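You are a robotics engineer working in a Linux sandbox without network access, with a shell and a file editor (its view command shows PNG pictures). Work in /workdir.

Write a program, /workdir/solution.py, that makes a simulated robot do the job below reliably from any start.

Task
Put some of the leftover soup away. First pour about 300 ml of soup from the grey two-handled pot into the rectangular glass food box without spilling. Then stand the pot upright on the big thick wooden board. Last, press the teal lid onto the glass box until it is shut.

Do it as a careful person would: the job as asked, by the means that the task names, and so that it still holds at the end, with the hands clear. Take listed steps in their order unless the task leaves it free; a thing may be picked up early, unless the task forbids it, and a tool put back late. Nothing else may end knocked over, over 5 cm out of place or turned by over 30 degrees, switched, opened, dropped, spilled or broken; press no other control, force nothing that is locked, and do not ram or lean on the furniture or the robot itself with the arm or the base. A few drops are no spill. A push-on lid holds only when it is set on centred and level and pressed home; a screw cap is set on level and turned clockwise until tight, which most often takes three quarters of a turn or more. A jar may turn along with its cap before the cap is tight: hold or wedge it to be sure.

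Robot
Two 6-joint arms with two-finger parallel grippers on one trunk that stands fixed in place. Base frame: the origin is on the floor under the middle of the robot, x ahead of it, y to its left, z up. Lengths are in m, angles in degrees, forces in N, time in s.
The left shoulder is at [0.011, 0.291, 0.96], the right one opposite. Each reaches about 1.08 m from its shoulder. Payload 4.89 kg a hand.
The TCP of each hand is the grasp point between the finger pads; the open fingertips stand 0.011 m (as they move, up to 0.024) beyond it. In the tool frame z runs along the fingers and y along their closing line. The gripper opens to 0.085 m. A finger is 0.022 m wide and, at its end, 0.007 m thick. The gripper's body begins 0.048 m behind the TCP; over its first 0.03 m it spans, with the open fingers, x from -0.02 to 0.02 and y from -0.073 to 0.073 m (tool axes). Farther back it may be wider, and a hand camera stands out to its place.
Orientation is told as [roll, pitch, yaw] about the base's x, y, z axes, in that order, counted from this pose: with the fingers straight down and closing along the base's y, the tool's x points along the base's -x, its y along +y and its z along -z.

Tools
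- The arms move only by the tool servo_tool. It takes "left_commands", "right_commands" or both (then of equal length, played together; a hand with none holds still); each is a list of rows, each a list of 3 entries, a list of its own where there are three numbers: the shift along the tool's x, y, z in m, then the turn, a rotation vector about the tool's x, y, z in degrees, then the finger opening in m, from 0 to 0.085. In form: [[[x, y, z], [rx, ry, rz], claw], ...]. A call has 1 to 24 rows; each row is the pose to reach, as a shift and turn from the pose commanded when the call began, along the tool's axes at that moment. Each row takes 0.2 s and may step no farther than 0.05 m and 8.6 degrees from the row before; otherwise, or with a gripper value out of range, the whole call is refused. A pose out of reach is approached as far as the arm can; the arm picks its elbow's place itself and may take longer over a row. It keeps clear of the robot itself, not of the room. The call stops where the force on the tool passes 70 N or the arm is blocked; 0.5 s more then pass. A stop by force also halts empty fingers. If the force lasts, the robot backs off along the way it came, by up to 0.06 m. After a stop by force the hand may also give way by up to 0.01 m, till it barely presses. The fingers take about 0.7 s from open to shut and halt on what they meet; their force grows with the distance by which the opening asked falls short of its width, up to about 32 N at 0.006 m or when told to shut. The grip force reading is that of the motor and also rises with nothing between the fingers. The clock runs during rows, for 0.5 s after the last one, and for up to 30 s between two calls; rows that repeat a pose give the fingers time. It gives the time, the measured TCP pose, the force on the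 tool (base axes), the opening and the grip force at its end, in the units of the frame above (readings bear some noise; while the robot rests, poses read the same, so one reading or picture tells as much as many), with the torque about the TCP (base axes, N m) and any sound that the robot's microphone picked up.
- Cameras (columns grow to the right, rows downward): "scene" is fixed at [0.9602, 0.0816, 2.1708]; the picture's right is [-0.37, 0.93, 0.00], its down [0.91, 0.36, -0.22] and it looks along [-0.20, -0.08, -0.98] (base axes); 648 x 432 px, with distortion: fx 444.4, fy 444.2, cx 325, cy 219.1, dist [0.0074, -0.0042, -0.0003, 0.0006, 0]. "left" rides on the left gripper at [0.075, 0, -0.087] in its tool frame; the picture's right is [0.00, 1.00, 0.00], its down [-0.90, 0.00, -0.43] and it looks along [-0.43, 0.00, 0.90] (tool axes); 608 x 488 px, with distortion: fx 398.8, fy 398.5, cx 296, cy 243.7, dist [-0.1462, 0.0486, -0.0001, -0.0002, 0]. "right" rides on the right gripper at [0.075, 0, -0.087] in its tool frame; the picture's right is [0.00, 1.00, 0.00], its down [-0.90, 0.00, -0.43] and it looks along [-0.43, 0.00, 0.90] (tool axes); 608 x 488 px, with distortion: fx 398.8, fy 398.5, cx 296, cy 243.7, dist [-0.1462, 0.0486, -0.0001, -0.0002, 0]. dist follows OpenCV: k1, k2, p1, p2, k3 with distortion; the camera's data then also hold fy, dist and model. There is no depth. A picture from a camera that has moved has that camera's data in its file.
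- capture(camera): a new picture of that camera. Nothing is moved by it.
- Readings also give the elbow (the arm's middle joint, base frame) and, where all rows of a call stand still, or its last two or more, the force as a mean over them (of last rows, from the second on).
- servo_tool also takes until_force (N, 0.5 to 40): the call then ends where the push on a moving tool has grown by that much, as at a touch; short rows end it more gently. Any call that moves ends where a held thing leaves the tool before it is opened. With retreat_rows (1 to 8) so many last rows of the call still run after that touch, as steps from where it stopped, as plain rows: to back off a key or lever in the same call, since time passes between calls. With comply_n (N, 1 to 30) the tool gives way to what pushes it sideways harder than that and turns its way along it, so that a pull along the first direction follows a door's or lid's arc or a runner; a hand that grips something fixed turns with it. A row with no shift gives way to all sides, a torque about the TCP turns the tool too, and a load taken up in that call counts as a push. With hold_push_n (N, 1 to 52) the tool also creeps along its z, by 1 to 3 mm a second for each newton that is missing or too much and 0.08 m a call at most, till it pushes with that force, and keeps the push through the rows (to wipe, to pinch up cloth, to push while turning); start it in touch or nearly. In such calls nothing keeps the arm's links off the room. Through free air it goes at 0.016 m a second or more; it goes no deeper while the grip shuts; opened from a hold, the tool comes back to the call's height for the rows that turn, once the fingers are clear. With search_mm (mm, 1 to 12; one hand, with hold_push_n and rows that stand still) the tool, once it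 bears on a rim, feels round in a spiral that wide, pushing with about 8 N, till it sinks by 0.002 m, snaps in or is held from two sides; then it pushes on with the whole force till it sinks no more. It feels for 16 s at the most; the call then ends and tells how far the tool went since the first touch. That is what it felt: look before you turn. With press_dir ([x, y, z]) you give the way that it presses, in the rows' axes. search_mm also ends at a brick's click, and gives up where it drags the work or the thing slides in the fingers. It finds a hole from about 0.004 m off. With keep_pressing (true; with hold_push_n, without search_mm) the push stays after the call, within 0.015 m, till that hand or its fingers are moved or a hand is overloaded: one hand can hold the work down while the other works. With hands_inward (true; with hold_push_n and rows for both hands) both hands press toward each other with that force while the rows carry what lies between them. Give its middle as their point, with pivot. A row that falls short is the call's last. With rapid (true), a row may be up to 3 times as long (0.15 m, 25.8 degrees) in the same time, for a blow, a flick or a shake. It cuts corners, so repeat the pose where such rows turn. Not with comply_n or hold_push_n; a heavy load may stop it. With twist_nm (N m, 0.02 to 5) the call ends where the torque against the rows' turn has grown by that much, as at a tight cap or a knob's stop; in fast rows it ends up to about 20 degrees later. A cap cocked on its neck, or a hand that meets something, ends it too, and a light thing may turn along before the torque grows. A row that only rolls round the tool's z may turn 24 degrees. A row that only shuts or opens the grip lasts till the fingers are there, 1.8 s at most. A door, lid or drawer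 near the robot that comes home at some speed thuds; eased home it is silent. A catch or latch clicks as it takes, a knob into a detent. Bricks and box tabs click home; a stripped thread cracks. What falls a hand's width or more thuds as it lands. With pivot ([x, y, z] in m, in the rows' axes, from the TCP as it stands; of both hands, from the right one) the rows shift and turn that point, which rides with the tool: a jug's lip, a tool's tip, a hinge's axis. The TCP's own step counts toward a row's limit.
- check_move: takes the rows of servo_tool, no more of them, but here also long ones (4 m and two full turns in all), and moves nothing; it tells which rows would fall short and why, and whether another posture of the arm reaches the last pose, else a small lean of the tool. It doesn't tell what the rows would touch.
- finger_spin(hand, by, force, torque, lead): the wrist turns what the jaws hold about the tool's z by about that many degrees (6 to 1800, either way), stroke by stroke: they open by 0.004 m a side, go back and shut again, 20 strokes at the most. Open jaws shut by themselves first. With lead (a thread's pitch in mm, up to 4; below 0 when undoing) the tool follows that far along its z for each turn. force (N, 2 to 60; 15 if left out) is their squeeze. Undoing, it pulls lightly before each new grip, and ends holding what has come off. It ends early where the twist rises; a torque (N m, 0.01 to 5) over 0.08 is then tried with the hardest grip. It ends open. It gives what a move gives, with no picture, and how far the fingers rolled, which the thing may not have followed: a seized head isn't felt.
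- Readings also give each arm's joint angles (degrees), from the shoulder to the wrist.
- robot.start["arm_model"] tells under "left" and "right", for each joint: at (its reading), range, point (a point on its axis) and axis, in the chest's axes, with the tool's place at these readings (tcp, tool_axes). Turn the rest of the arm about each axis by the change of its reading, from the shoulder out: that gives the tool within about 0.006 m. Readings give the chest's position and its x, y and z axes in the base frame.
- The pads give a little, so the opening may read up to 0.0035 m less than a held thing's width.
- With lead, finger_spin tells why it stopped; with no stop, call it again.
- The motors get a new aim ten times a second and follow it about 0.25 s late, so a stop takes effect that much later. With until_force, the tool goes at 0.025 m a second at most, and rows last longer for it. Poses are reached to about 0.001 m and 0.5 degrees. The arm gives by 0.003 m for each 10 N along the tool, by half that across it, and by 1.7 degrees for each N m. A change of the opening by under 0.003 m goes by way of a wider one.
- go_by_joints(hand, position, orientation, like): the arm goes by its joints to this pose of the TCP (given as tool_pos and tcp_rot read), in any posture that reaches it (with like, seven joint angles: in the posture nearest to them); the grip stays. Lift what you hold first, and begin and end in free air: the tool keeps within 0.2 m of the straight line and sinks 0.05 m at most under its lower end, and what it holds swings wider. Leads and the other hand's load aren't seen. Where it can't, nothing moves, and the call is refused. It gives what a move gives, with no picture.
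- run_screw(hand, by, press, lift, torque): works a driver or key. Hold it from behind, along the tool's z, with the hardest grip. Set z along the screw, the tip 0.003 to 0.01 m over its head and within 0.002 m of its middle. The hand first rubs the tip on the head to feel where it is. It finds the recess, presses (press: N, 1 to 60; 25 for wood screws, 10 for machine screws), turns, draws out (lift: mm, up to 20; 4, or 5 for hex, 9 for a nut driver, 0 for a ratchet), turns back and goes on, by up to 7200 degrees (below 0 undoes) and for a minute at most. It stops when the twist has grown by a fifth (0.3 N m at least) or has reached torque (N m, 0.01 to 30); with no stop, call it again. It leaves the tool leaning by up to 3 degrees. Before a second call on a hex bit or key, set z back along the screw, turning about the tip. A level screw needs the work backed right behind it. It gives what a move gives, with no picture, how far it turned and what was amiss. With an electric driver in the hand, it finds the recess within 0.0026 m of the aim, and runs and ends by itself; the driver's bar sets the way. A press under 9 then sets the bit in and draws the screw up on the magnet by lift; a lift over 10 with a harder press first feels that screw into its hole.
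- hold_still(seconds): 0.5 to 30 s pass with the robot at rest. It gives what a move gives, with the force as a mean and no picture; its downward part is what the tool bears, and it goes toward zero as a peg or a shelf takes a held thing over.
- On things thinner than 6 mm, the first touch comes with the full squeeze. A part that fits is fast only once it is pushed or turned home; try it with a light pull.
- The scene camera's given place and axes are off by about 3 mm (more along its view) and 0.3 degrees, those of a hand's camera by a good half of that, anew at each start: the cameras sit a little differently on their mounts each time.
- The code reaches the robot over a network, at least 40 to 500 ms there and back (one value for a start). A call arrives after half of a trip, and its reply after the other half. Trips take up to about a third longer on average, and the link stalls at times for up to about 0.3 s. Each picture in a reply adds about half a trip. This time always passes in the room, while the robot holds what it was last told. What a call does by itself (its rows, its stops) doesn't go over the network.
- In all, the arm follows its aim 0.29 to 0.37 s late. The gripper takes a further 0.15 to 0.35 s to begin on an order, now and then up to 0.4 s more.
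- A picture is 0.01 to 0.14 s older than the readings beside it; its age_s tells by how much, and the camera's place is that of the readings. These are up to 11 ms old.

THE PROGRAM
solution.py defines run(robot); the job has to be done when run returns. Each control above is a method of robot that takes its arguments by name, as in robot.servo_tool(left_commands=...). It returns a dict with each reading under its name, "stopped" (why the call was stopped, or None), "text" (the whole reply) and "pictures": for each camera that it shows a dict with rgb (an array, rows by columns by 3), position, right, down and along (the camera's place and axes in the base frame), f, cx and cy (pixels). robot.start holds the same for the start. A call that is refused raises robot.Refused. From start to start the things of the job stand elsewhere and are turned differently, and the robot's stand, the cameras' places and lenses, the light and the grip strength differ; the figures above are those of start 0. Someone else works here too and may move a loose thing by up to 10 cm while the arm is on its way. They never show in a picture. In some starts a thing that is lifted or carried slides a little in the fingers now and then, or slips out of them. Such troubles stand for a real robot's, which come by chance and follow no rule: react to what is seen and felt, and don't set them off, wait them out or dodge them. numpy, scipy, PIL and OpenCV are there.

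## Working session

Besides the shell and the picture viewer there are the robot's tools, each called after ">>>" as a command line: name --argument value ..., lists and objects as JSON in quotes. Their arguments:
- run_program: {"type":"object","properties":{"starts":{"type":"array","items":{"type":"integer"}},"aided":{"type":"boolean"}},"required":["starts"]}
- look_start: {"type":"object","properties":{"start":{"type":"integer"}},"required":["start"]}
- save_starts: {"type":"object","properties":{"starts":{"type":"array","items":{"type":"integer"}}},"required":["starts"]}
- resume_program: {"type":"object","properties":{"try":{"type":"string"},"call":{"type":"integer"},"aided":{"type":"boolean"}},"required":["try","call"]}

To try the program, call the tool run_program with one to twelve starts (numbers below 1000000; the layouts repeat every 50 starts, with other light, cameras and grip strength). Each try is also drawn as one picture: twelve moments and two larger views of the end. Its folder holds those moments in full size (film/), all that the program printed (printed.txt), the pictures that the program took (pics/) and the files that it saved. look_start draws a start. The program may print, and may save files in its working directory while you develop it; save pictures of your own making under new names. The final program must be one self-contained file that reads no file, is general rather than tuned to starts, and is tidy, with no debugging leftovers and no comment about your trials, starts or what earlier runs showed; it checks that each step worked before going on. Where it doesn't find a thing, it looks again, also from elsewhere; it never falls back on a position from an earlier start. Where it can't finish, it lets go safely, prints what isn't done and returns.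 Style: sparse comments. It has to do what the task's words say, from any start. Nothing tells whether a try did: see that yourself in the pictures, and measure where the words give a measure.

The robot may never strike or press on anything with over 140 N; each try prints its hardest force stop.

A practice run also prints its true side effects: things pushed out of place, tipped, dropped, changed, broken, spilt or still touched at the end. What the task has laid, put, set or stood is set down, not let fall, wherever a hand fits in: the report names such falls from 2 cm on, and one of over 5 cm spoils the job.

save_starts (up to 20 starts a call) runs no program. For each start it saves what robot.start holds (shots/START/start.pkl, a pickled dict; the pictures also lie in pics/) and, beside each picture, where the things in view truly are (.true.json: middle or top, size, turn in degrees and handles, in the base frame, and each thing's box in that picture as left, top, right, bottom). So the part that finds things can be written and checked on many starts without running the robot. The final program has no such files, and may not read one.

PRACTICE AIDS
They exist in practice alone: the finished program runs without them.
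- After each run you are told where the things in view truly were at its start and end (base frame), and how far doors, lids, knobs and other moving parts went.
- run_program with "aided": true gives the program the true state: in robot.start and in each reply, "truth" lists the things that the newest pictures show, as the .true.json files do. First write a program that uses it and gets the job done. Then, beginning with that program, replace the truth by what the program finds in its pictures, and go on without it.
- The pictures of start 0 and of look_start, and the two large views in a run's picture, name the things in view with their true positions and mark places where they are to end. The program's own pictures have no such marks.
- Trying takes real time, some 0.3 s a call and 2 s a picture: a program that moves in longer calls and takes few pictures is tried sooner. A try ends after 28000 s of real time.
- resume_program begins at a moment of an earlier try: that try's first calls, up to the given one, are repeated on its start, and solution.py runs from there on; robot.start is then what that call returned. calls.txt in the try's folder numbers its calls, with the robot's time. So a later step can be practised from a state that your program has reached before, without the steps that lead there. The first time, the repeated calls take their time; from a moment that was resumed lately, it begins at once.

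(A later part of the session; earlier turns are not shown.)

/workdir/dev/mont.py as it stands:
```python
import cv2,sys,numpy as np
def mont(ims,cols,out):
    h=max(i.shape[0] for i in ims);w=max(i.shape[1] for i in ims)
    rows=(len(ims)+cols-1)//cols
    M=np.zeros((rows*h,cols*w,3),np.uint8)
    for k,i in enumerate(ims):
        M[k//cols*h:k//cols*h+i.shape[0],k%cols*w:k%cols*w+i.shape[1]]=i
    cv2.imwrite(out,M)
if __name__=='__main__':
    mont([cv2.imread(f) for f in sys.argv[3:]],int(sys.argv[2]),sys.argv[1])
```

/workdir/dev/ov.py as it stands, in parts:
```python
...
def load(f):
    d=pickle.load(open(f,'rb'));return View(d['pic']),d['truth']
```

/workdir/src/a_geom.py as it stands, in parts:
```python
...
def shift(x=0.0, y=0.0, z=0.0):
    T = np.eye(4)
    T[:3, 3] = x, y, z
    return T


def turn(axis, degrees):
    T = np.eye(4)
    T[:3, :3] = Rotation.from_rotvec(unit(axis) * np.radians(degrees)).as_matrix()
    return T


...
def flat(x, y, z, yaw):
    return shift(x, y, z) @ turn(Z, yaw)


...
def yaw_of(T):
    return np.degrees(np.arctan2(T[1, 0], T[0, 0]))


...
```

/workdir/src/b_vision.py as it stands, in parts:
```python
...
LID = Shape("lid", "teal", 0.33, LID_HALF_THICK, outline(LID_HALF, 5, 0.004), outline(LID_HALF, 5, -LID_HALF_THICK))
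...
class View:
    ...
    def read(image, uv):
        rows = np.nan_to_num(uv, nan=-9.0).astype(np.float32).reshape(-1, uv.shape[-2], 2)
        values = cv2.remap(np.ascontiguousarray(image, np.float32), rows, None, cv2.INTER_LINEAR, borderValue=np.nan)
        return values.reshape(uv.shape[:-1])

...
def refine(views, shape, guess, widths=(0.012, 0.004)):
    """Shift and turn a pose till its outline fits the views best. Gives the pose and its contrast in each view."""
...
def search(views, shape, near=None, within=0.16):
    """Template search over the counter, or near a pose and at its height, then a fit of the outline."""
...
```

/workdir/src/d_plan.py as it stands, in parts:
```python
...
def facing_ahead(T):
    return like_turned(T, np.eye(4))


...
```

```bash
cd /workdir && cat src/g_lid.py dev/run_dry.py dev/dbg.py dev/lg.sh dev/ov.py dev/tp.py dev/tl.py
```

```text
# ---------------------------------------------------------------- the lid

LID_OPENING = 0.03
HELD_LID = (0.005, 0.016)
LID_DROOP = 0.003
OPEN_FINGERTIP = 0.011


class LidWork:
    def __init__(self, arms, eyes, box, edge):
        self.arms, self.eyes, self.box, self.edge = arms, eyes, box, edge
        self.lid = None
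        self.shape = FILLED_BOX

    def survey(self):
        """Find the lid, on the counter or on the box. A covered box stays where it was last seen."""
        eyes = self.eyes
        eyes.park("right")
        eyes.point("left", self.box[:3, 3])
        views = eyes.look("left")
        on_box, contrast = search(views, LID, shift(z=0.002) @ self.box, 0.08)
        if contrast[0] > LID.least and contrast[0] > search(views, LID, shift(z=-0.054) @ self.box, 0.12)[1][0]:
            self.lid = like_turned(on_box, self.box)
            return True
        self.box = eyes.find(self.shape, views, self.box)
        scene = eyes.look("scene")
        self.lid = eyes.find(LID, views + scene)
        eyes.point("left", self.lid[:3, 3])
        views = eyes.look("left")
        self.lid = facing_ahead(eyes.find(LID, views, self.lid))
        eyes.align_scene(scene[0], LID, self.lid)
        edge = counter_edge(views[0], self.lid[1, 3] - 0.2, self.lid[1, 3] + 0.2)
        if abs(edge - self.edge) < 0.01:
            self.edge = edge
        return False

    def holds_lid(self):
        return HELD_LID[0] < self.arms.width("left") < HELD_LID[1]

    def shut(self):
        for _ in range(5):
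            if self.survey():
                if differs(self.lid, shift(z=0.002) @ self.box, 0.004, 2.5):
                    self.slide(self.box)
                if self.press():
                    return
                continue
            room, grip, flipped = plan_pick(self.lid, self.box, self.edge)
            if room < 0.003:
                self.slide(plan_slide(self.lid, self.box, self.edge))
            elif self.pick(grip, flipped):
                self.lay(grip)
        raise Failure("the lid could not be shut")

    def pick(self, grip, flipped):
        arms = self.arms
        before = shift(-0.035) @ self.lid @ grip
        arms.opening["left"] = LID_OPENING
        if not self.eyes.go("left", shift(z=LID_LIFT + 0.05) @ before, flipped):
            return False
        if arms.move({"left": before}):
            seen = self.eyes.spot(self.eyes.look("scene"), LID, self.lid)
            if seen is None or not differs(seen, self.lid, 0.009, 5):
                arms.move({"left": self.lid @ grip}, step=0.01, until_force=6)
                arms.set_fingers(["left"], 0.0)
                if self.holds_lid():
                    return arms.move_by(["left"], LID_LIFT * Z, step=0.025)
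                arms.set_fingers(["left"], LID_OPENING)
                arms.move({"left": before}, step=0.01)
        arms.move_by(["left"], (LID_LIFT + 0.05) * Z)
        return False

    def bring(self, goal, flipped):
        """Carry the lid, changing the arm's posture on the way where there is no direct one."""
        arms = self.arms
        for share in (1, 0.6, 0.3):
            between = pose(blend(arms.aim["left"], goal, share)[:3, 3], goal[:3, :3])
            if Posture("left", between, flipped).room > 0 and arms.travel("left", between, flipped):
                if share == 1 or arms.travel("left", goal, flipped):
                    return
        raise Failure("the left arm finds no way to the box with the lid")

    def lay(self, grip):
        """Hook the far edge of the lid over the rim and draw the lower finger out. The scene camera sees both the
        box and the held lid, so that its own error drops out."""
        arms, eyes = self.arms, self.eyes
        for _ in range(4):
            seen = eyes.spot(eyes.look("scene"), self.shape, self.box)
            if seen is not None and differs(seen, self.box, 0.012, 4):
                self.box = seen
            _, end, flipped = plan_lay(grip, self.box if seen is None else seen)
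            eyes.look("left")
            self.bring(lid_over(end, 0.006, 0.08) @ grip, flipped)
            eyes.look("left", "scene")
            arms.move({"left": lid_over(end, 0.006, 0.015) @ grip}, step=0.02)
            if not self.holds_lid():
                break
            views = eyes.look("scene")
            held = arms.pose("left") @ np.linalg.inv(grip)
            lid = eyes.spot(views, LID, shift(z=-LID_DROOP) @ held)
            if lid is not None and seen is not None:
                lid = like_turned(lid, held)
                grip = np.linalg.inv(shift(*lid[:2, 3] - held[:2, 3]) @ pose(held[:3, 3], turn(Z, yaw_of(lid) - yaw_of(held))[:3, :3] @ held[:3, :3])) @ arms.pose("left")
                grip = grip @ np.linalg.inv(arms.pose("left")) @ arms.aim["left"]
            arms.move({"left": lid_over(end, 0.006, 0.015) @ grip}, step=0.01)
            arms.move({"left": lid_over(end, 0.006, -0.001) @ grip}, step=0.004, until_force=4)
            arms.move_by(["left"], -0.006 * end[:3, 0], step=0.002, until_force=4)
            arms.set_fingers(["left"], 0.02)
            arms.move_by(["left"], -0.04 * end[:3, 0], step=0.006)
            break
        arms.move_by(["left"], 0.17 * Z)

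    def touch(self, tool, opening):
        """Come down on the lid till the fingertips feel it."""
        arms = self.arms
        arms.opening["left"] = opening
        return (self.eyes.go("left", shift(z=0.12) @ tool) and arms.move({"left": shift(z=0.015) @ tool})
                and not arms.move({"left": shift(z=-0.012) @ tool}, step=0.003, until_force=3))

    def lift_off(self):
        self.arms.move_by(["left"], 0.05 * Z, step=0.02)
        self.arms.aim["left"] = self.arms.pose("left")
        self.arms.move_by(["left"], 0.08 * Z)

    def slide(self, goal):
        """Shift and turn the lid under two fingertips."""
        arms = self.arms
        start = raised(self.lid, self.lid[2, 3] + LID_HALF_THICK)
        goal = raised(like_turned(goal, start), start[2, 3])
        tool = plan_touch([start, goal], OPEN_FINGERTIP)
        if self.touch(start @ tool, FULLY_OPEN):
            onto = arms.aim["left"] @ np.linalg.inv(start @ tool)
            path = [onto @ T @ tool for T in eased(start, goal, 0.008, 3)]
            arms.follow({"left": path[:1] * 3 + path + path[-1:] * 2}, hold_push_n=4)
        self.lift_off()

    def press(self):
        """Press the middle of the lid till it snaps, feeling about for the seat if it doesn't at once."""
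        arms = self.arms
        top = raised(self.box, self.box[2, 3] + LID_HALF_THICK)
        arms.sounds.clear()
        if self.touch(top @ plan_touch([top], FINGERTIP), 0.0):
            down = (arms.aim["left"][:3, :3].T @ -Z).tolist()
            for options in ({"hold_push_n": 35}, {"hold_push_n": 45, "search_mm": 8}):
                if not any("snap" in sound for sound in arms.sounds):
                    arms.follow({"left": [arms.aim["left"]] * 14}, press_dir=down, **options)
        self.lift_off()
        return any("snap" in sound for sound in arms.sounds)


DRY = True
def run(robot):
    arms = Arms(robot); eyes = Eyes(robot, arms)
    w = PotWork(arms, eyes)
    try:
        w.take(); w.pour(); w.stand_on_board()
        eyes.park(*HANDS); eyes.look("scene")
        l = LidWork(arms, eyes, w.box, w.edge); l.shape = EMPTY_BOX if DRY else FILLED_BOX
        l.shut(); print("shut", "%.2f" % w.poured)
        eyes.park("left"); eyes.look("scene")
    except Failure as e: print("FAIL", e)


# ---- development logging (never part of the final file)
import pickle as _pk, time as _tm
_log = open("log.txt", "w"); _S = {"truth": {}, "n": 0, "t": 0, "robot": None}
def L(*a): print("%6.1f" % _S["t"], *a, file=_log, flush=True)
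def _p(T): return "None" if T is None else "(%.4f %.4f %.4f %.1f)" % (*T[:3, 3], yaw_of(T))
_NAMES = {"pot": "enamel pot", "glass box": "glass food box", "lid": "box lid", "board": "pastry board"}
def _err(shape, T):
    t = _S["truth"].get(_NAMES[shape.name])
    if t is None or T is None: return ""
    return "err %.1f %.1f %.1f" % (*(1000 * (T[:2, 3] - t["centre"][:2])), (yaw_of(T) + 90 * (shape.name == "pot") - t["yaw"] + 90) % 180 - 90)
class _Proxy:
    def __init__(s, r): s.r = r; s.start = r.start; s.Refused = r.Refused; s.seen(r.start)
    def seen(s, r):
        for t in r.get("truth") or []:
            o = _S["truth"].get(t["name"])
            if t["name"] in _NAMES.values() and (o is None or o["centre"] != t["centre"] or abs((o["yaw"] - t["yaw"] + 180) % 360 - 180) > 0 or o["tilt"] != t["tilt"]):
                L("   TRUTH", t["name"], t["centre"], t["yaw"], "tilt", t["tilt"], t["foot_top_z"])
            _S["truth"][t["name"]] = t
    def __getattr__(s, name):
        def call(**kw):
            _S["n"] += 1
            try: r = getattr(s.r, name)(**kw)
            except s.Refused as e: L("  REFUSED", name, str(e)[:150]); raise
            _S["t"] = r.get("clock", _S["t"])
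            if name == "capture":
                s.seen(r)
                _pk.dump({"pic": r["pictures"][kw["camera"]], "truth": _S["truth"]}, open("c%03d_%s.pkl" % (_S["n"], kw["camera"]), "wb"))
                return r
            hs = [h for h in HANDS if h + "_commands" in kw or kw.get("hand") == h or name == "hold_still"]
            odd = {k: v for k, v in r.items() if not k.startswith(("left_", "right_", "left joints", "right joints")) and k not in ("clock", "text", "pictures", "truth", "chest position", "chest axes", "arm_model") and v}
            L("  #%d" % _S["n"], name[:5], *["%s %s %s F%s M%s w%.4f/%.0f" % (h[0], r[h + "_tool_pos"], r[h + "_tcp_rot"], r.get(h + "_mean force", r[h + "_contact_force"]), r[h + "_wrist_torque"], r[h + "_grip_width"], r[h + "_grip_force"]) for h in hs], str(odd)[:300] if odd else "")
            return r
        return call
def _trace(cls, names):
    for n in names:
        def wrap(f, n=n):
            def g(self, *a, **k):
                L(">", n, *[("%.3f" % x if isinstance(x, float) else _p(x) if isinstance(x, np.ndarray) and x.shape == (4, 4) else x) for x in a if isinstance(x, (str, int, float)) or isinstance(x, np.ndarray) and x.shape == (4, 4)])
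                r = f(self, *a, **k)
                if r is not None: L("<", n, _p(r) if isinstance(r, np.ndarray) and r.shape == (4, 4) else str(r)[:100])
                return r
            return g
        if hasattr(cls, n): setattr(cls, n, wrap(getattr(cls, n)))
_trace(PotWork, "survey drag grasp let_go hover_over_box tilt pour stand_on_board set_down weight is_still_there".split())
if "LidWork" in globals(): _trace(LidWork, [n for n, f in vars(LidWork).items() if type(f).__name__ == "function" and n[0] != "_" and not n.startswith("holds")])
_spot = Eyes.spot
def _spot2(views, shape, near=None):
    T = _spot(views, shape, near)
    L("  spot", shape.name, _p(T), _err(shape, T), "" if T is None else np.round([v.match(shape, T[None], 0.004)[0][0] for v in views], 2))
    return T
Eyes.spot = staticmethod(_spot2)
_plan_drag = plan_drag
def plan_drag(*a):
    r = _plan_drag(*a); L("  plan_drag %.3f" % r[0], r[1], _p(a[0]), "->", _p(r[3]), np.round(a[3], 3)); return r
_run = run
def run(robot):
    t0 = _tm.time()
    try: _run(_Proxy(robot))
    except Exception:
        import traceback; L(traceback.format_exc()); raise
    finally: L("end, real %.0f s" % (_tm.time() - t0))
#!/bin/bash
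# usage: lg.sh run_dir [from] [to]
sed -E "s/\{'stopped': \"stopped in row ([0-9]+) \((left|right) hand\): the force on the tool changed.*/STOPF \1/; s/M\[[^]]*\] //g" runs/$1/log.txt | sed -n "${2:-1},${3:-9999}p" | cut -c1-${W:-200}
import sys,glob; sys.path.insert(0,'dev')
exec(open('dev/tp.py').read().split("if __name__")[0])
from mont import mont
def crop(v,c,half=0.15,curves=(),cue=None,n=400):
    uv=v.pixels(np.array(c)[None])[0];r=half*v.picture['f']/np.linalg.norm(v.eye-c);k=n/(2*r)
    M=np.array([[k,0,n/2-k*uv[0]],[0,k,n/2-k*uv[1]]])
    src=v.picture['rgb'][...,::-1] if cue is None else np.dstack([np.nan_to_num(v.cues[cue],nan=.5)*255]+2*[np.nan_to_num(v.cues[cue])*255]).astype(np.uint8)
    im=cv2.warpAffine(src,M,(n,n),flags=cv2.INTER_CUBIC)
    for c,col in curves:
        for p in v.pixels(c)[::2]:
            if np.isfinite(p).all(): cv2.circle(im,tuple(np.round(M@[*p,1]).astype(int)),1,col,-1)
    return im
def load(f):
    d=pickle.load(open(f,'rb'));return View(d['pic']),d['truth']
import json,pickle,time,sys
exec(''.join(open('src/'+f).read() for f in ('a_geom.py','b_vision.py','c_arms.py','d_plan.py')))
def lay(s): return {x['name']:x for x in json.load(open(f'shots/{s}/pics/000_scene.true.json'))['things']}
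def world(s):
    L=lay(s);p,b,d=L['enamel pot'],L['glass food box'],L['pastry board']
    v=View(pickle.load(open(f'shots/{s}/start.pkl','rb'))['pictures']['scene'])
    return facing_ahead(flat(*p['centre'][:2],1.008,p['yaw']-90)),flat(*b['centre'][:2],.979,b['yaw']),flat(*d['centre'][:2],.945,d['yaw']),round(counter_edge(v,-.2,.6)*20)/20
if __name__=='__main__':
  for s in range(40):
    pot,box,board,edge=world(s);t0=time.time()
    so=[box_solid(box),board_solid(board)]
    P=[plan_pour(g,box) for g in HANDLE_GRIPS];S=[plan_stand(g,board) for g in HANDLE_GRIPS]
    later=[min(p[1],q[1]) for p,q in zip(P,S)]
    now=[float(pick_room(g,pot,so)) for g in HANDLE_GRIPS]
    t1=time.time();w,h,tools,res=plan_drag(pot,so,edge,later)
    print('%2d'%s,'pour',*['%3.0f'%(1000*p[1]) for p in P],'h',P[0][0],'| stand',*['%3.0f'%(-1000*board_solid(board).beside(p[0][:3,3])) for p in S],'| now %4.0f'%(1000*max(now)),'| drag %3.0f'%(1000*w),h[0],np.round(100*(res[:2,3]-pot[:2,3])),'%3.0f>%3.0f'%(yaw_of(pot),yaw_of(res)),*['%3.0f'%(1000*pick_room(g,res,so)) for g in HANDLE_GRIPS],'%.1f %.1f'%(t1-t0,time.time()-t1))
exec(open('dev/tp.py').read().split("if __name__")[0])
def hd(g): return np.degrees(np.arctan2(g[1,2],g[0,2]))
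print(' '*24,*['%7d'%a for a in range(-90,90,10)])
for edge,y in ((.55,.35),(.55,.45),(.6,.35),(.6,.45)):
  for bx,by in ((.66,.15),(.7,.25),(.8,.1),(.8,.2),(.87,.29),(.94,.22)):
    o='e%.2f y%.2f b %.2f %.2f  '%(edge,y,bx,by)
    for a in range(-90,90,10):
        r=plan_pick(flat(edge+.07,y,.925,0),flat(bx,by,.979,a),edge)
        o+=' %3.0f/%3.0f'%(1000*r[0],hd(r[1]))
    print(o)
```

```bash
cd /workdir && ls runs | tail -30; grep -n "> lay" runs/016_start8/log.txt runs/016_start6/log.txt; n=$(grep -n "> lay" runs/016_start8/log.txt | head -1 | cut -d: -f1); W=220 dev/lg.sh 016_start8 $((n-12)) $((n+45))
```

```text
012_start2
013_start2
014_start1
014_start13
014_start16
014_start17
014_start2
014_start3
014_start4
014_start5
015_start13
015_start16
015_start17
015_start25
015_start3
015_start4
015_start5
015_start6
016_start0
016_start10
016_start11
016_start12
016_start16
016_start17
016_start19
016_start3
016_start6
016_start7
016_start8
016_start9
runs/016_start8/log.txt:100: 164.2 > lay (-0.1036 -0.0211 0.0000 115.0)
runs/016_start6/log.txt:110: 183.2 > lay (-0.1026 -0.0087 0.0000 100.0)
 142.5   spot lid (0.6158 0.4005 0.9250 178.6) err -4.2 0.5 -1.4 [0.3  0.58]
 147.7   #71 servo l [0.5971, 0.4028, 1.1798] [-0.3, 2.3, -2.5] F[-1.2, 0.1, -0.6] w0.0850/0 
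 147.7   spot lid (0.6185 0.3983 0.9250 -0.6) err -1.5 -1.7 -0.6 [0.52]
 147.7 < survey False
 147.7 > pick (-0.1036 -0.0211 0.0000 115.0) True
 153.8   #73 go_by l [0.4799, 0.3781, 1.115] [90.3, 0.1, -65.5] F[0.7, 0.0, -0.1] w0.0850/0 
 156.1   #74 servo l [0.4804, 0.3772, 0.9246] [90.1, 0.0, -65.4] F[0.4, 0.4, -0.5] w0.0302/0 
 156.1   spot lid (0.6185 0.3975 0.9250 179.5) err -1.5 -2.5 -0.5 [0.67]
 159.7   #76 servo l [0.5158, 0.377, 0.9246] [90.1, 0.0, -65.4] F[0.2, -0.6, 0.5] w0.0302/0 
 161.4   #77 servo l [0.5159, 0.377, 0.925] [90.4, 0.0, -65.5] F[0.03, 0.05, 0.37] w0.0091/28 
 164.2   #78 servo l [0.5142, 0.3789, 1.0639] [90.0, 0.1, -65.5] F[-0.2, 0.4, 0.4] w0.0091/28 
 164.2 < pick True
 164.2 > lay (-0.1036 -0.0211 0.0000 115.0)
 164.2    TRUTH box lid [0.618, 0.402, 1.062] -180.0 tilt 1 [1.054, 1.069]
 164.2   spot glass box (0.7478 0.2230 0.9790 -10.5) err -0.2 -2.0 0.5 [0.31]
 164.2 > bring (0.6491 0.2197 1.0810 104.4) True
 168.0   #81 servo l [0.6493, 0.2185, 1.0801] [84.3, 2.8, -75.6] F[0.0, 0.0, 0.2] w0.0091/28 
 168.0    TRUTH box lid [0.755, 0.223, 1.066] 170.0 tilt 8 [1.047, 1.085]
 168.0    TRUTH box lid [0.755, 0.224, 1.066] 170.0 tilt 8 [1.047, 1.085]
 171.1   #84 servo l [0.6498, 0.2193, 1.0148] [84.3, 2.8, -75.6] F[0.6, -0.4, -0.1] w0.0091/27 
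 171.1    TRUTH box lid [0.755, 0.224, 1.001] 170.0 tilt 8 [0.981, 1.02]
 171.1   spot lid (0.7533 0.2210 1.0004 -13.7) err -1.7 -3.0 -3.7 [0.62]
 173.3   #86 servo l [0.6506, 0.2148, 1.0165] [84.5, 2.4, -72.3] F[-0.4, -0.2, -0.1] w0.0091/28 
 175.7   #87 servo l [0.6509, 0.214, 1.0014] [84.8, 1.8, -72.1] F[0.4, -0.4, 3.0] w0.0091/28 
 177.6   #88 servo l [0.6452, 0.2155, 1.0018] [84.7, 1.9, -72.1] F[1.0, -0.2, 2.0] w0.0091/28 
 179.2   #89 servo l [0.6448, 0.2153, 1.0019] [84.5, 2.3, -72.1] F[-0.19, -0.11, 3.15] w0.0200/0 
 182.3   #90 servo l [0.6047, 0.223, 1.0015] [84.4, 2.4, -72.1] F[0.0, -0.5, -0.5] w0.0206/0 
 184.4   #91 servo l [0.6052, 0.2217, 1.1735] [84.2, 2.4, -72.3] F[0.1, 0.1, 0.3] w0.0199/0 
 184.4 > survey
 189.9   #92 go_by l [0.7246, 0.2304, 1.2368] [-0.1, 2.5, -15.9] F[-0.6, -0.2, 0.4] w0.0199/0 
 189.9    TRUTH box lid [0.749, 0.225, 0.984] 172.0 tilt 0 [0.978, 0.989]
 189.9 < survey True
 189.9 > press
 189.9 > touch (0.7458 0.2243 1.0080 -101.1) 0.000
 196.1   #94 servo l [0.7452, 0.2238, 1.1278] [0.1, -0.1, 78.9] F[0.3, -0.1, -0.6] w0.0002/21 
 197.9   #95 servo l [0.7458, 0.2234, 1.0245] [0.1, -0.1, 78.9] F[0.2, -0.3, 0.3] w0.0002/21 
 200.5   #96 servo l [0.7458, 0.2246, 1.0126] [0.1, -0.1, 78.9] F[0.0, -0.2, 1.1] w0.0002/18 STOPF 9
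 200.5 < touch True
 204.3   #97 servo l [0.7467, 0.2246, 1.0115] [-0.8, 0.0, 78.9] F[-3.12, 0.53, 29.73] w0.0002/18 
 210.1   #98 servo l [0.7452, 0.2269, 1.0067] [-0.3, 0.2, 79.0] F[-0.27, -0.09, 12.97] w0.0002/18 {'stopped': 'stopped in row 14 (left hand): it sank and bears again, or is held from two sides; the commanded pose is now 
 210.1 > lift_off
 211.8   #99 servo l [0.7459, 0.228, 1.0552] [-0.3, 0.2, 79.0] F[-0.9, 0.3, -0.3] w0.0002/21 
 213.4   #100 servo l [0.7462, 0.227, 1.1357] [-0.4, 0.2, 79.0] F[-0.2, 0.7, 0.4] w0.0002/21 
 213.4 < press True
 214.7   #101 servo l [0.7465, 0.2271, 1.1597] [-0.3, 0.2, 79.0] F[0.7, 0.4, -0.3] w0.0002/21 
 218.8   #102 servo l [0.4012, 0.3591, 1.2685] [-0.1, 0.2, -0.1] F[-0.1, 0.0, -0.6] w0.0002/21 
 218.8 end, real 613 s
```

```bash
cd /workdir && cat > dev/e8.py <<'E'
exec(open('dev/ov.py').read())
import re
for s in (8,6,0,7,9,10,17,19,3):
    fs=sorted(glob.glob(f'runs/016_start{s}/c*_scene.pkl'))
    for f in fs:
        v,t=load(f)
        l=t.get('box lid')
        if l and 0.99<l['centre'][2]<1.02:
            T=flat(*l['centre'],l['yaw']+180)
            T=facing_ahead(T)@turn(Y,7.5)
            a,ca=search([v],LID,T); b,cb=refine([v],LID,T)
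            b2,cb2=refine([v],LID,shift(.004,-.004)@T@turn(Z,2))
            e=lambda A:'%.1f %.1f %.1f'%(*(1000*(A[:2,3]-T[:2,3])),(yaw_of(A)-yaw_of(T)+90)%180-90)
            print(s,f[-14:],l['centre'],l['yaw'],l['tilt'],'search',e(a),ca.round(2),'refine',e(b),cb.round(2),e(b2),cb2.round(2))
E
python3 dev/e8.py
```

```text
8 c085_scene.pkl [0.755, 0.224, 1.001] 170.0 8 search -5.5 1.8 -3.8 [0.62] refine -4.2 1.8 -0.1 [0.61] -4.3 1.8 0.1 [0.61]
6 c096_scene.pkl [0.868, 0.169, 1.0] -171.0 9 search -11.2 1.5 -5.8 [0.54] refine -9.5 2.0 -0.3 [0.63] -9.5 2.0 -0.5 [0.62]
0 c062_scene.pkl [0.853, 0.259, 1.001] 99.0 8 search -0.2 2.8 0.9 [0.63] refine 0.0 1.7 0.6 [0.6] 0.0 1.8 0.6 [0.6]
7 c081_scene.pkl [0.718, 0.154, 1.001] 93.0 8 search -7.0 -6.5 -0.8 [0.55] refine -7.0 -7.0 0.0 [0.54] -7.0 -7.3 -0.1 [0.54]
9 c100_scene.pkl [0.822, 0.202, 1.002] -107.0 8 search -2.7 -4.7 -1.4 [0.47] refine -0.2 4.0 -0.4 [0.59] -0.2 4.0 0.1 [0.59]
10 c088_scene.pkl [0.809, 0.206, 1.002] 167.0 8 search -7.2 -1.2 0.2 [0.54] refine -6.8 -1.5 0.1 [0.52] -6.8 -1.3 -0.2 [0.53]
17 c103_scene.pkl [0.943, 0.25, 1.002] 154.0 8 search 2.0 12.3 -4.3 [0.59] refine 3.0 12.0 -0.3 [0.6] 3.0 11.8 -0.4 [0.6]
19 c104_scene.pkl [0.862, 0.201, 1.002] 160.0 8 search 0.3 -7.2 0.1 [0.6] refine 1.0 -7.5 0.0 [0.59] 1.0 -7.5 -0.1 [0.59]
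3 c102_scene.pkl [0.924, 0.209, 1.003] -113.0 7 search 0.0 -9.5 -1.7 [0.56] refine 0.5 -8.3 0.1 [0.63] 0.5 -8.3 0.1 [0.62]
```

```bash
cd /workdir && W=210 dev/lg.sh 016_start6 1 140 | grep -v "> \|< " | cut -c1-210; ls runs/016_start6 | grep -v pkl; cat runs/016_start6/printed.txt
```

```text
   0.0    TRUTH enamel pot [0.728, -0.08, 0.969] -180.0 tilt 0 [0.92, 1.018]
   0.0    TRUTH glass food box [0.862, 0.168, 0.95] 10.0 tilt 0 [0.92, 0.979]
   0.0    TRUTH pastry board [0.928, -0.445, 0.93] 180.0 tilt 3 [0.9, 0.961]
   2.7   #1 servo l [0.5693, 0.2502, 1.3487] [-0.3, -4.9, -0.1] F[0.1, 0.0, -0.2] w0.0850/0 
   5.5   #2 servo r [0.5708, -0.2505, 1.3489] [0.0, -4.9, 0.2] F[-0.1, -0.6, 0.0] w0.0852/0 
   5.5   spot pot (0.7258 -0.0807 1.0080 90.1) err -2.2 -0.7 0.1 [0.36 0.58]
   5.5   spot glass box (0.8600 0.1660 0.9790 10.4) err -2.0 -2.0 0.4 [0.33 0.23 0.27]
   5.5   spot board (0.9290 -0.4440 0.9450 1.4) err 1.0 1.0 1.4 [0.1  0.31 0.22]
  12.3   #6 servo r [0.3994, -0.3603, 1.2696] [0.1, -0.1, 0.0] F[0.0, -0.3, 0.3] w0.0852/0 
  16.9   #7 servo l [0.5682, -0.0812, 1.1608] [9.9, 0.0, -89.9] F[-0.6, 0.5, -0.2] w0.0306/0 
  18.8   #8 servo l [0.5688, -0.0813, 1.0717] [9.9, -0.1, -89.8] F[-0.5, 0.2, 0.4] w0.0306/0 
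  18.8   spot pot (0.7245 -0.0807 1.0080 -89.3) err -3.5 -0.7 0.7 [0.15 0.63]
  23.7   #11 servo l [0.5684, -0.0806, 1.0121] [9.9, -0.1, -89.8] F[-0.4, 1.2, 0.5] w0.0306/0 
  25.5   #12 servo l [0.5692, -0.0804, 1.0128] [10.0, -0.1, -89.6] F[2.09, -0.1, -0.05] w0.0115/25 
  31.3   #13 servo l [0.6211, 0.0209, 1.0119] [10.1, -0.1, -120.5] F[-6.8, -2.0, 0.3] w0.0115/25 
  35.5   #14 servo l [0.6811, 0.0654, 1.0118] [9.7, -0.3, -139.8] F[-6.74, 2.4, 0.57] w0.0115/25 
  37.6   #15 servo l [0.681, 0.0654, 1.0119] [9.8, -0.3, -139.8] F[-0.21, 0.09, 0.16] w0.0306/0 
  39.8   #16 servo l [0.6818, 0.0654, 1.0519] [10.0, 0.1, -139.8] F[0.6, 0.6, 0.2] w0.0306/0 
  41.6   #17 servo l [0.6825, 0.0643, 1.1624] [10.0, 0.2, -139.8] F[-0.3, 0.4, 0.2] w0.0306/0 
  47.4   #18 servo l [0.5766, 0.2415, 1.3406] [0.4, -5.7, -7.1] F[-1.1, 0.2, 0.4] w0.0849/0 
  49.2   #19 servo l [0.5699, 0.2501, 1.3501] [0.1, -5.0, 0.0] F[0.0, 0.7, 0.5] w0.0849/0 
  51.9   #20 servo r [0.5707, -0.2499, 1.3496] [-0.1, -5.0, -0.1] F[-0.2, 0.5, -2.2] w0.0852/0 
  51.9    TRUTH enamel pot [0.782, -0.056, 0.969] 130.0 tilt 0 [0.92, 1.018]
  51.9   spot pot (0.7800 -0.0577 1.0080 39.1) err -2.0 -1.7 -0.9 [0.31 0.55]
  51.9   spot glass box (0.8608 0.1658 0.9790 11.3) err -1.2 -2.2 1.3 [0.33 0.13 0.26]
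  51.9   spot board (0.9293 -0.4450 0.9450 1.5) err 1.3 0.0 1.5 [0.06 0.33 0.21]
  59.4   #24 servo l [0.6246, 0.0729, 1.154] [-62.6, -17.6, 69.5] F[-0.1, 0.6, -0.2] w0.0298/0 
  63.0   #25 servo r [0.8772, -0.236, 1.153] [62.8, -17.6, 8.4] F[0.7, -0.2, -0.5] w0.0297/0 
  65.4   #26 servo l [0.6235, 0.0733, 1.0348] [-62.7, -17.6, 69.5] F[-0.5, -0.2, 0.2] w0.0298/0 r [0.8758, -0.2367, 1.0347] [62.9, -17.6, 8.3] F[0.1, 0.3, 1.3] w0.0297/0 
  65.4    TRUTH box lid [0.67, 0.4, 0.925] -180.0 tilt 0 [0.92, 0.929]
  65.4   spot pot (0.7803 -0.0577 1.0080 39.8) err -1.7 -1.7 -0.2 [0.16 0.21 0.66]
  70.8   #30 servo l [0.6768, 0.0625, 1.0075] [-62.6, -17.6, 69.5] F[1.1, 0.1, -0.3] w0.0298/0 r [0.8762, -0.1831, 1.0075] [62.8, -17.5, 8.3] F[0.2, 0.5, -0.1] w0.0297/0 
  72.7   #31 servo l [0.6772, 0.0622, 1.0082] [-62.8, -17.3, 69.8] F[0.54, -0.54, 1.88] w0.0115/25 r [0.8762, -0.1831, 1.0078] [62.7, -17.4, 8.2] F[-0.08, 0.06, 0.42] w0.0116/25 
  76.5   #32 servo l [0.6769, 0.0624, 1.138] [-62.7, -17.3, 70.0] F[-1.3, 3.0, -14.9] w0.0115/25 r [0.8768, -0.1851, 1.1368] [62.7, -17.5, 8.5] F[0.5, -2.9, -16.3] w0.0116/25 
  76.5    TRUTH enamel pot [0.782, -0.056, 1.098] 130.0 tilt 0 [1.047, 1.148]
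  83.2   #36 servo l [0.7269, 0.3267, 1.1391] [-62.5, -17.5, 30.8] F[0.3, 5.0, -15.7] w0.0115/26 r [0.7263, 0.0072, 1.138] [62.8, -17.7, -30.5] F[0.8, -4.4, -16.1] w0.0116/25 
  83.2    TRUTH enamel pot [0.734, 0.168, 1.098] 91.0 tilt 1 [1.048, 1.149]
  83.2   spot glass box (0.8595 0.1708 0.9790 8.3) err -2.5 2.8 -1.7 [0.2]
  89.7   #40 servo l [0.7928, 0.0247, 1.1377] [-62.5, -17.4, 35.7] F[1.0, 4.6, -16.0] w0.0115/25 r [0.8184, -0.294, 1.1379] [62.6, -17.5, -25.6] F[-0.5, -4.4, -15.3] w0.0116/25 
  94.2   #41 servo l [0.8591, -0.2792, 1.0719] [-62.6, -17.5, 40.7] F[0.1, 4.8, -14.9] w0.0115/25 r [0.9128, -0.5943, 1.0728] [62.9, -17.7, -20.6] F[-0.4, -5.3, -15.9] w0.0116/25 
  94.2    TRUTH enamel pot [0.893, -0.434, 1.032] 100.0 tilt 0 [0.982, 1.082]
  94.2   spot board (0.9210 -0.4455 0.9450 -0.3) err -7.0 -0.5 -0.3 [0.39]
  98.1   #43 servo l [0.8585, -0.2795, 1.0411] [-62.3, -17.1, 40.8] F[0.2, 3.1, -16.2] w0.0115/25 r [0.9131, -0.5947, 1.0454] [62.8, -17.5, -20.6] F[0.4, -2.2, -13.8] w0.0116/24 STOPF 10
  99.6   #44 hold_ l [0.8583, -0.2804, 1.0421] [-62.4, -17.1, 40.8] F[-0.88, 4.81, -15.75] w0.0115/24 r [0.9129, -0.5953, 1.0456] [62.8, -17.5, -20.6] F[0.82, -4.39, -14.54] w0.0116/24 
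 101.0   #45 servo l [0.8577, -0.28, 1.0409] [-62.6, -17.1, 40.9] F[-0.5, 1.8, -14.3] w0.0115/25 r [0.913, -0.5951, 1.0456] [62.7, -17.6, -20.5] F[2.4, -3.5, -9.8] w0.0116/24 
 102.4   #46 hold_ l [0.8577, -0.28, 1.0409] [-62.5, -17.0, 40.9] F[0.17, 1.83, -14.51] w0.0115/24 r [0.913, -0.595, 1.0456] [62.7, -17.6, -20.6] F[2.07, -3.42, -9.19] w0.0116/25 
 103.8   #47 servo l [0.8576, -0.2794, 1.0391] [-62.5, -16.7, 40.9] F[0.8, 1.8, -10.6] w0.0115/25 r [0.9131, -0.5943, 1.0458] [62.6, -17.5, -20.6] F[2.5, 0.4, -3.1] w0.0116/25 
 105.2   #48 hold_ l [0.8577, -0.2794, 1.0388] [-62.5, -16.7, 40.9] F[1.48, 2.2, -10.74] w0.0115/24 r [0.9132, -0.5943, 1.0458] [62.7, -17.4, -20.6] F[2.97, 0.71, -2.9] w0.0116/24 
 106.6   #49 servo l [0.8586, -0.279, 1.0369] [-62.3, -16.5, 40.8] F[1.1, -0.8, -10.9] w0.0115/25 r [0.9142, -0.5939, 1.0458] [62.5, -17.1, -20.8] F[2.7, 2.4, 0.5] w0.0116/24 
 108.0   #50 hold_ l [0.8587, -0.2789, 1.0368] [-62.3, -16.5, 40.8] F[1.02, -0.93, -10.71] w0.0115/25 r [0.9142, -0.5938, 1.0458] [62.5, -17.1, -20.8] F[2.79, 1.56, 0.07] w0.0116/25 
 109.5   #51 servo l [0.8584, -0.2788, 1.0358] [-62.2, -16.2, 41.0] F[2.1, 0.9, -9.5] w0.0115/25 r [0.9147, -0.5934, 1.0458] [62.4, -16.9, -20.8] F[2.4, 2.1, 0.7] w0.0116/25 
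 110.9   #52 hold_ l [0.8582, -0.2789, 1.0358] [-62.2, -16.2, 41.0] F[1.78, 1.74, -9.19] w0.0115/25 r [0.915, -0.5933, 1.0458] [62.5, -16.9, -20.8] F[2.28, 2.62, 1.57] w0.0116/25 
 112.3   #53 servo l [0.8582, -0.2784, 1.0349] [-62.2, -16.2, 40.9] F[-1.1, -1.5, -5.0] w0.0115/25 r [0.9145, -0.593, 1.0462] [62.3, -16.9, -20.9] F[-2.4, 4.3, 0.1] w0.0116/26 
 113.7   #54 hold_ l [0.8581, -0.2782, 1.0345] [-62.2, -16.2, 40.9] F[-1.11, -1.97, -5.13] w0.0115/25 r [0.9144, -0.5929, 1.0465] [62.3, -17.0, -20.9] F[-1.43, 4.13, -0.29] w0.0116/25 
 115.1   #55 servo l [0.8581, -0.2781, 1.034] [-62.1, -16.0, 40.9] F[1.9, -0.4, -4.7] w0.0115/25 r [0.9142, -0.5927, 1.0467] [62.3, -17.0, -20.9] F[-1.3, 2.8, 1.1] w0.0116/25 
 116.5   #56 hold_ l [0.858, -0.2781, 1.0339] [-62.1, -16.0, 41.0] F[1.68, 1.71, -5.79] w0.0115/25 r [0.9142, -0.5927, 1.0468] [62.4, -16.9, -20.9] F[0.15, 2.67, 1.22] w0.0116/25 
 117.9   #57 servo l [0.8577, -0.278, 1.0335] [-62.2, -16.0, 41.0] F[2.6, 1.5, -4.0] w0.0115/25 r [0.914, -0.5925, 1.047] [62.4, -17.0, -20.9] F[-0.9, 1.8, 2.1] w0.0116/24 
 119.4   #58 hold_ l [0.8576, -0.278, 1.0335] [-62.2, -16.0, 41.0] F[1.92, 1.53, -4.41] w0.0115/25 r [0.9141, -0.5925, 1.047] [62.4, -17.0, -20.9] F[-1.56, 1.03, 3.2] w0.0116/25 
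 120.8   #59 servo l [0.8576, -0.278, 1.0335] [-62.2, -16.0, 41.0] F[-2.9, 2.2, -4.3] w0.0115/25 r [0.9141, -0.5925, 1.047] [62.4, -17.0, -20.9] F[0.5, 0.3, 2.2] w0.0116/25 
 122.2   #60 hold_ l [0.8576, -0.2779, 1.0332] [-62.2, -16.0, 41.0] F[-3.13, 2.44, -4.92] w0.0115/25 r [0.9137, -0.5923, 1.0471] [62.4, -17.0, -20.9] F[3.15, 0.15, 2.66] w0.0116/25 
 123.7   #61 servo l [0.8574, -0.2774, 1.0319] [-62.4, -16.0, 41.1] F[-1.3, 1.5, -1.0] w0.0115/24 r [0.9133, -0.5919, 1.0477] [62.4, -17.1, -20.8] F[-3.2, 3.2, 2.0] w0.0116/25 
 125.1   #62 hold_ l [0.8573, -0.2773, 1.0317] [-62.4, -16.1, 41.1] F[-1.15, 1.0, -0.92] w0.0115/25 r [0.9132, -0.5918, 1.0478] [62.3, -17.1, -20.7] F[-2.14, 3.12, 2.58] w0.0116/25 
 126.5   #63 servo l [0.8566, -0.2767, 1.0309] [-62.5, -16.1, 41.1] F[-1.3, 1.8, -2.8] w0.0115/24 r [0.9127, -0.5915, 1.0481] [62.3, -17.2, -20.7] F[3.5, 1.2, 3.3] w0.0116/25 
 128.0   #64 hold_ l [0.8567, -0.2767, 1.031] [-62.5, -16.2, 41.0] F[-2.01, 1.88, -3.42] w0.0115/25 r [0.9127, -0.5916, 1.048] [62.3, -17.1, -20.7] F[2.39, 1.14, 3.64] w0.0116/25 
 129.4   #65 servo l [0.8566, -0.2767, 1.0308] [-62.5, -16.2, 41.0] F[-0.1, -0.3, -2.0] w0.0115/25 r [0.9126, -0.5915, 1.0481] [62.4, -17.2, -20.6] F[-2.5, 3.7, 2.3] w0.0116/24 
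 130.8   #66 hold_ l [0.8566, -0.2766, 1.0307] [-62.5, -16.2, 41.0] F[-0.59, 0.35, -2.72] w0.0115/25 r [0.9126, -0.5914, 1.0482] [62.4, -17.2, -20.6] F[-1.68, 3.08, 2.8] w0.0116/25 
 132.2   #67 servo l [0.8568, -0.2766, 1.0306] [-62.6, -16.2, 41.0] F[-1.2, 1.5, -2.5] w0.0115/25 r [0.9124, -0.5912, 1.0484] [62.4, -17.3, -20.6] F[-3.2, -0.1, 1.4] w0.0116/24 
 133.6   #68 hold_ l [0.8567, -0.2765, 1.0304] [-62.6, -16.2, 41.1] F[-0.43, 0.89, -2.58] w0.0115/25 r [0.9124, -0.5911, 1.0485] [62.4, -17.3, -20.6] F[-4.43, 0.97, 1.26] w0.0116/24 
 135.0   #69 servo l [0.8565, -0.2764, 1.0299] [-62.7, -16.2, 41.1] F[0.2, 1.0, 0.7] w0.0115/25 r [0.9123, -0.5909, 1.0485] [62.4, -17.3, -20.6] F[-0.7, 0.6, 0.8] w0.0116/25 
 136.4   #70 hold_ l [0.8565, -0.2764, 1.0299] [-62.7, -16.3, 41.1] F[-0.08, 0.31, 1.56] w0.0115/25 r [0.9123, -0.5909, 1.0485] [62.4, -17.3, -20.6] F[-0.48, 0.43, 0.47] w0.0116/25 
 138.5   #71 servo l [0.8565, -0.2764, 1.03] [-62.7, -16.3, 41.1] F[-0.33, -0.19, -0.85] w0.0298/0 r [0.9123, -0.591, 1.0485] [62.4, -17.3, -20.6] F[0.12, 0.46, -0.8] w0.0304/0 
 140.7   #72 servo l [0.8233, -0.2487, 1.0483] [-62.7, -16.3, 41.1] F[-0.6, 0.0, -0.4] w0.0298/0 r [0.8912, -0.6297, 1.0681] [62.4, -17.3, -20.6] F[0.0, -0.5, 0.1] w0.0304/0 
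 142.5   #73 servo l [0.8217, -0.2497, 1.1594] [-62.6, -16.3, 41.1] F[0.1, 0.4, 0.3] w0.0298/0 r [0.8911, -0.628, 1.1771] [62.3, -17.3, -20.6] F[0.2, -0.6, -0.4] w0.0304/0 
 143.9   #74 servo l [0.8216, -0.2487, 1.164] [-62.7, -16.3, 41.1] F[-0.1, -0.4, -0.6] w0.0298/0 
 149.7   #75 servo l [0.4113, 0.3426, 1.2625] [-1.9, -1.8, 0.5] F[-0.4, 0.6, -0.4] w0.0298/0 
 151.3   #76 servo l [0.399, 0.3607, 1.2669] [-0.1, -0.9, 0.0] F[-0.2, 0.0, -0.2] w0.0298/0 
 156.3   #77 servo r [0.3987, -0.3566, 1.2698] [0.0, -0.2, -0.2] F[-0.6, -0.1, 0.0] w0.0304/0 
 156.3    TRUTH enamel pot [0.891, -0.433, 0.999] 101.0 tilt 3 [0.94, 1.058]
 161.1   #79 servo l [0.7961, 0.1846, 1.2309] [0.2, -8.1, -17.9] F[0.6, -0.8, -0.3] w0.0852/0 
 161.1   spot glass box (0.8605 0.1665 0.9790 -169.8) err -1.5 -1.5 0.2 [0.41]
 161.1   spot lid (0.6685 0.4013 0.9250 -0.0) err -1.5 1.3 -0.0 [0.07 0.52]
 166.8   #82 servo l [0.6458, 0.4029, 1.1824] [0.0, 1.6, -2.3] F[0.3, -0.3, 0.0] w0.0852/0 
 166.8   spot lid (0.6690 0.3978 0.9250 -0.0) err -1.0 -2.2 -0.0 [0.79]
 172.5   #84 go_by l [0.5313, 0.3887, 1.1151] [90.2, 0.0, -80.1] F[0.2, 0.2, -1.3] w0.0852/0 
 174.9   #85 servo l [0.5315, 0.3887, 0.9254] [90.1, 0.0, -80.1] F[0.1, 0.5, -1.1] w0.0297/0 
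 174.9   spot lid (0.6685 0.3978 0.9250 -0.6) err -1.5 -2.2 -0.6 [0.7]
 178.6   #87 servo l [0.5665, 0.3889, 0.9252] [90.1, 0.0, -80.1] F[0.9, -0.2, 0.0] w0.0297/0 
 180.4   #88 servo l [0.5665, 0.3888, 0.9254] [90.4, -0.1, -80.1] F[0.36, -0.07, 0.6] w0.0095/25 
 183.2   #89 servo l [0.566, 0.3886, 1.0643] [90.0, 0.0, -80.1] F[0.3, -0.2, -0.2] w0.0095/24 
 183.2    TRUTH box lid [0.669, 0.4, 1.062] -180.0 tilt 1 [1.054, 1.069]
 183.2   spot glass box (0.8608 0.1655 0.9790 -170.6) err -1.2 -2.5 -0.6 [0.32]
 183.2    TRUTH box lid [0.669, 0.4, 1.062] -180.0 tilt 2 [1.054, 1.069]
 188.2   #92 servo l [0.767, 0.1404, 1.0807] [84.1, 1.3, -70.9] F[-0.2, 0.9, 0.3] w0.0095/25 
 188.2    TRUTH box lid [0.867, 0.168, 1.067] -171.0 tilt 8 [1.048, 1.086]
 191.5   #95 servo l [0.7682, 0.1409, 1.0153] [83.7, 1.3, -70.8] F[0.7, -1.0, -0.1] w0.0095/24 
 191.5    TRUTH box lid [0.868, 0.169, 1.0] -171.0 tilt 9 [0.98, 1.021]
 191.5   spot lid (0.8659 0.1627 1.0008 8.0) err -2.1 -6.3 -1.0 [0.6]
 194.0   #97 servo l [0.7705, 0.143, 1.0163] [83.9, 0.8, -69.2] F[-0.8, -0.1, 0.9] w0.0095/25 
 196.4   #98 servo l [0.7699, 0.1426, 1.001] [84.7, 0.4, -69.1] F[-0.4, -0.5, 2.7] w0.0095/24 
 198.4   #99 servo l [0.7653, 0.1418, 1.0011] [84.6, 0.5, -69.0] F[1.0, 0.4, 2.5] w0.0095/24 
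 200.0   #100 servo l [0.765, 0.1416, 1.0013] [84.2, 1.0, -69.0] F[0.05, 0.26, 3.61] w0.0202/0 
 203.2   #101 servo l [0.7247, 0.1352, 1.0] [84.1, 1.0, -69.0] F[0.7, 0.7, 0.2] w0.0202/0 
 205.4   #102 servo l [0.7253, 0.1353, 1.1699] [83.9, 1.1, -69.2] F[0.1, 0.8, 0.4] w0.0202/0 
 211.0   #103 go_by l [0.7974, 0.1868, 1.2288] [-0.1, -7.6, -17.7] F[0.0, -0.1, 0.1] w0.0202/0 
 211.0    TRUTH box lid [0.861, 0.172, 0.981] -169.0 tilt 3 [0.973, 0.989]
 214.9   #105 servo l [0.8552, 0.1655, 1.1283] [0.1, -10.1, 10.2] F[0.2, 0.3, 0.0] w0.0000/18 
 216.7   #106 servo l [0.8555, 0.1673, 1.0234] [0.1, -10.1, 10.2] F[-0.4, -0.3, -0.2] w0.0000/18 
 219.4   #107 servo l [0.8567, 0.1652, 1.0115] [0.1, -10.1, 10.2] F[0.4, 0.3, 1.1] w0.0000/18 STOPF 9
 223.2   #108 servo l [0.8563, 0.1653, 1.0104] [-0.4, -10.9, 10.3] F[-0.5, -0.04, 29.31] w0.0000/15 
 229.6   #109 servo l [0.8587, 0.1686, 1.008] [-0.1, -9.2, 10.3] F[-0.02, -0.83, 13.17] w0.0000/15 {'stopped': 'stopped in row 14 (left hand): it sank and bears again, or is held from two sides; the commanded p
 231.4   #110 servo l [0.859, 0.1689, 1.0567] [-0.1, -9.4, 10.3] F[-0.3, 0.1, -0.3] w0.0000/18 
 233.0   #111 servo l [0.8579, 0.1691, 1.1359] [-0.2, -9.5, 10.3] F[-0.2, -0.2, 0.2] w0.0000/18 
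calls.txt
film
film.png
log.txt
pics
printed.txt
solution.py
shut 0.00
```

```bash
cd /workdir && grep -h -B3 "REFUSED" runs/016_start11/log.txt runs/016_start3/log.txt runs/016_start9/log.txt | sed -E "s/M\[[^]]*\] //g" | cut -c1-200 | head -50; grep -h "REFUSED" runs/01[456]*/log.txt | cut -c10-200 | sort | uniq -c; grep -n -i "refus" runs/016_start11/calls.txt | head -3 | cut -c1-600
```

```text
 186.8    TRUTH box lid [0.619, 0.399, 1.063] 180.0 tilt 1 [1.055, 1.071]
 186.8   spot glass box (0.8780 0.2113 0.9790 68.8) err -5.0 -2.7 -0.2 [0.26]
 186.8 > bring (0.8082 0.1371 1.0808 -71.0) True
 186.8   REFUSED go_by_joints it found no way there; nothing moved
 186.8   REFUSED go_by_joints it found no way there; nothing moved
 186.8   REFUSED go_by_joints it found no way there; nothing moved
--
 220.6    TRUTH box lid [0.627, 0.377, 1.065] 180.0 tilt 0 [1.06, 1.071]
 220.6   spot glass box (0.9220 0.2015 0.9790 67.0) err 1.0 2.5 -0.0 [0.27]
 220.6 > bring (0.8457 0.1267 1.0813 -77.9) True
 220.6   REFUSED go_by_joints it found no way there; nothing moved
--
 160.4    TRUTH box lid [0.619, 0.398, 1.064] -180.0 tilt 1 [1.057, 1.071]
 160.4   spot glass box (0.8175 0.2028 0.9790 72.7) err 1.5 0.8 0.7 [0.32]
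 160.4 > bring (0.7506 0.1257 1.0807 -72.2) True
 160.4   REFUSED go_by_joints it found no way there; nothing moved
 160.4   REFUSED go_by_joints it found no way there; nothing moved
     11 REFUSED go_by_joints it found no way there; nothing moved
```

```bash
cd /workdir && tail -12 runs/016_start11/calls.txt | cut -c1-300; ls runs/013_start2 | head -30; grep -n "weight\|tilt" runs/013_start2/log.txt | head -80 | cut -c1-100 | paste - - - 
```

```text
82 167.5 s capture
83 167.9 s capture
84 170.9 s servo_tool
85 171.2 s capture
86 176.9 s servo_tool
87 179.2 s servo_tool
88 179.4 s capture
89 182.6 s servo_tool
90 184.1 s servo_tool
91 186.8 s servo_tool
92 187.0 s capture
93 188.1 s capture
c007_left.pkl
c008_right.pkl
c010_left.pkl
c013_left.pkl
c019_scene.pkl
c020_left.pkl
calls.txt
film
film.png
log.txt
pics
printed.txt
solution.py
1:   0.0    TRUTH enamel pot [0.55, 0.181, 1.094] 90.0 tilt 1 [1.043, 1.146]	2:   0.0    TRUTH glass food box [0.699, 0.185, 0.95] 11.0 tilt 0 [0.92, 0.979]	3:   0.0    TRUTH pastry board [0.851, -0.414, 0.93] 179.0 tilt 3 [0.9, 0.961]
4:   0.0    TRUTH box lid [0.62, 0.4, 0.925] -180.0 tilt 0 [0.92, 0.929]	7:  80.1 > weight 8	9:  89.0 < weight 31.58
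11:  89.0 > tilt 0 42 3	13:  94.4 < tilt 42	15:  94.4 > weight 3
17:  98.3 < weight 31.39	19:  98.3 > tilt 42 51 0.900	21: 102.6 < tilt 51
23: 102.6    TRUTH enamel pot [0.595, 0.182, 1.108] 91.0 tilt 49 [0.984, 1.233]	24: 102.6 > weight 1	26: 105.2 < weight 30.16
27: 105.2 > weight 3	29: 109.3 < weight 30.15	31: 109.3 > tilt 51 58.500 1.500
33: 112.1 < tilt 58.5	34: 112.1    TRUTH enamel pot [0.605, 0.182, 1.113] 91.0 tilt 56 [0.984, 1.242]	35: 112.1 > weight 1
37: 114.3 < weight 29.07	38: 114.3 > weight 2	40: 117.0 < weight 28.72
42: 117.0 > tilt 58.500 0 4.500	44: 122.3 < tilt 0	46: 122.3 > weight 8
48: 131.1 < weight 28.56	51: 135.9    TRUTH enamel pot [0.69, -0.169, 1.094] 90.0 tilt 1 [1.043, 1.146]	
```

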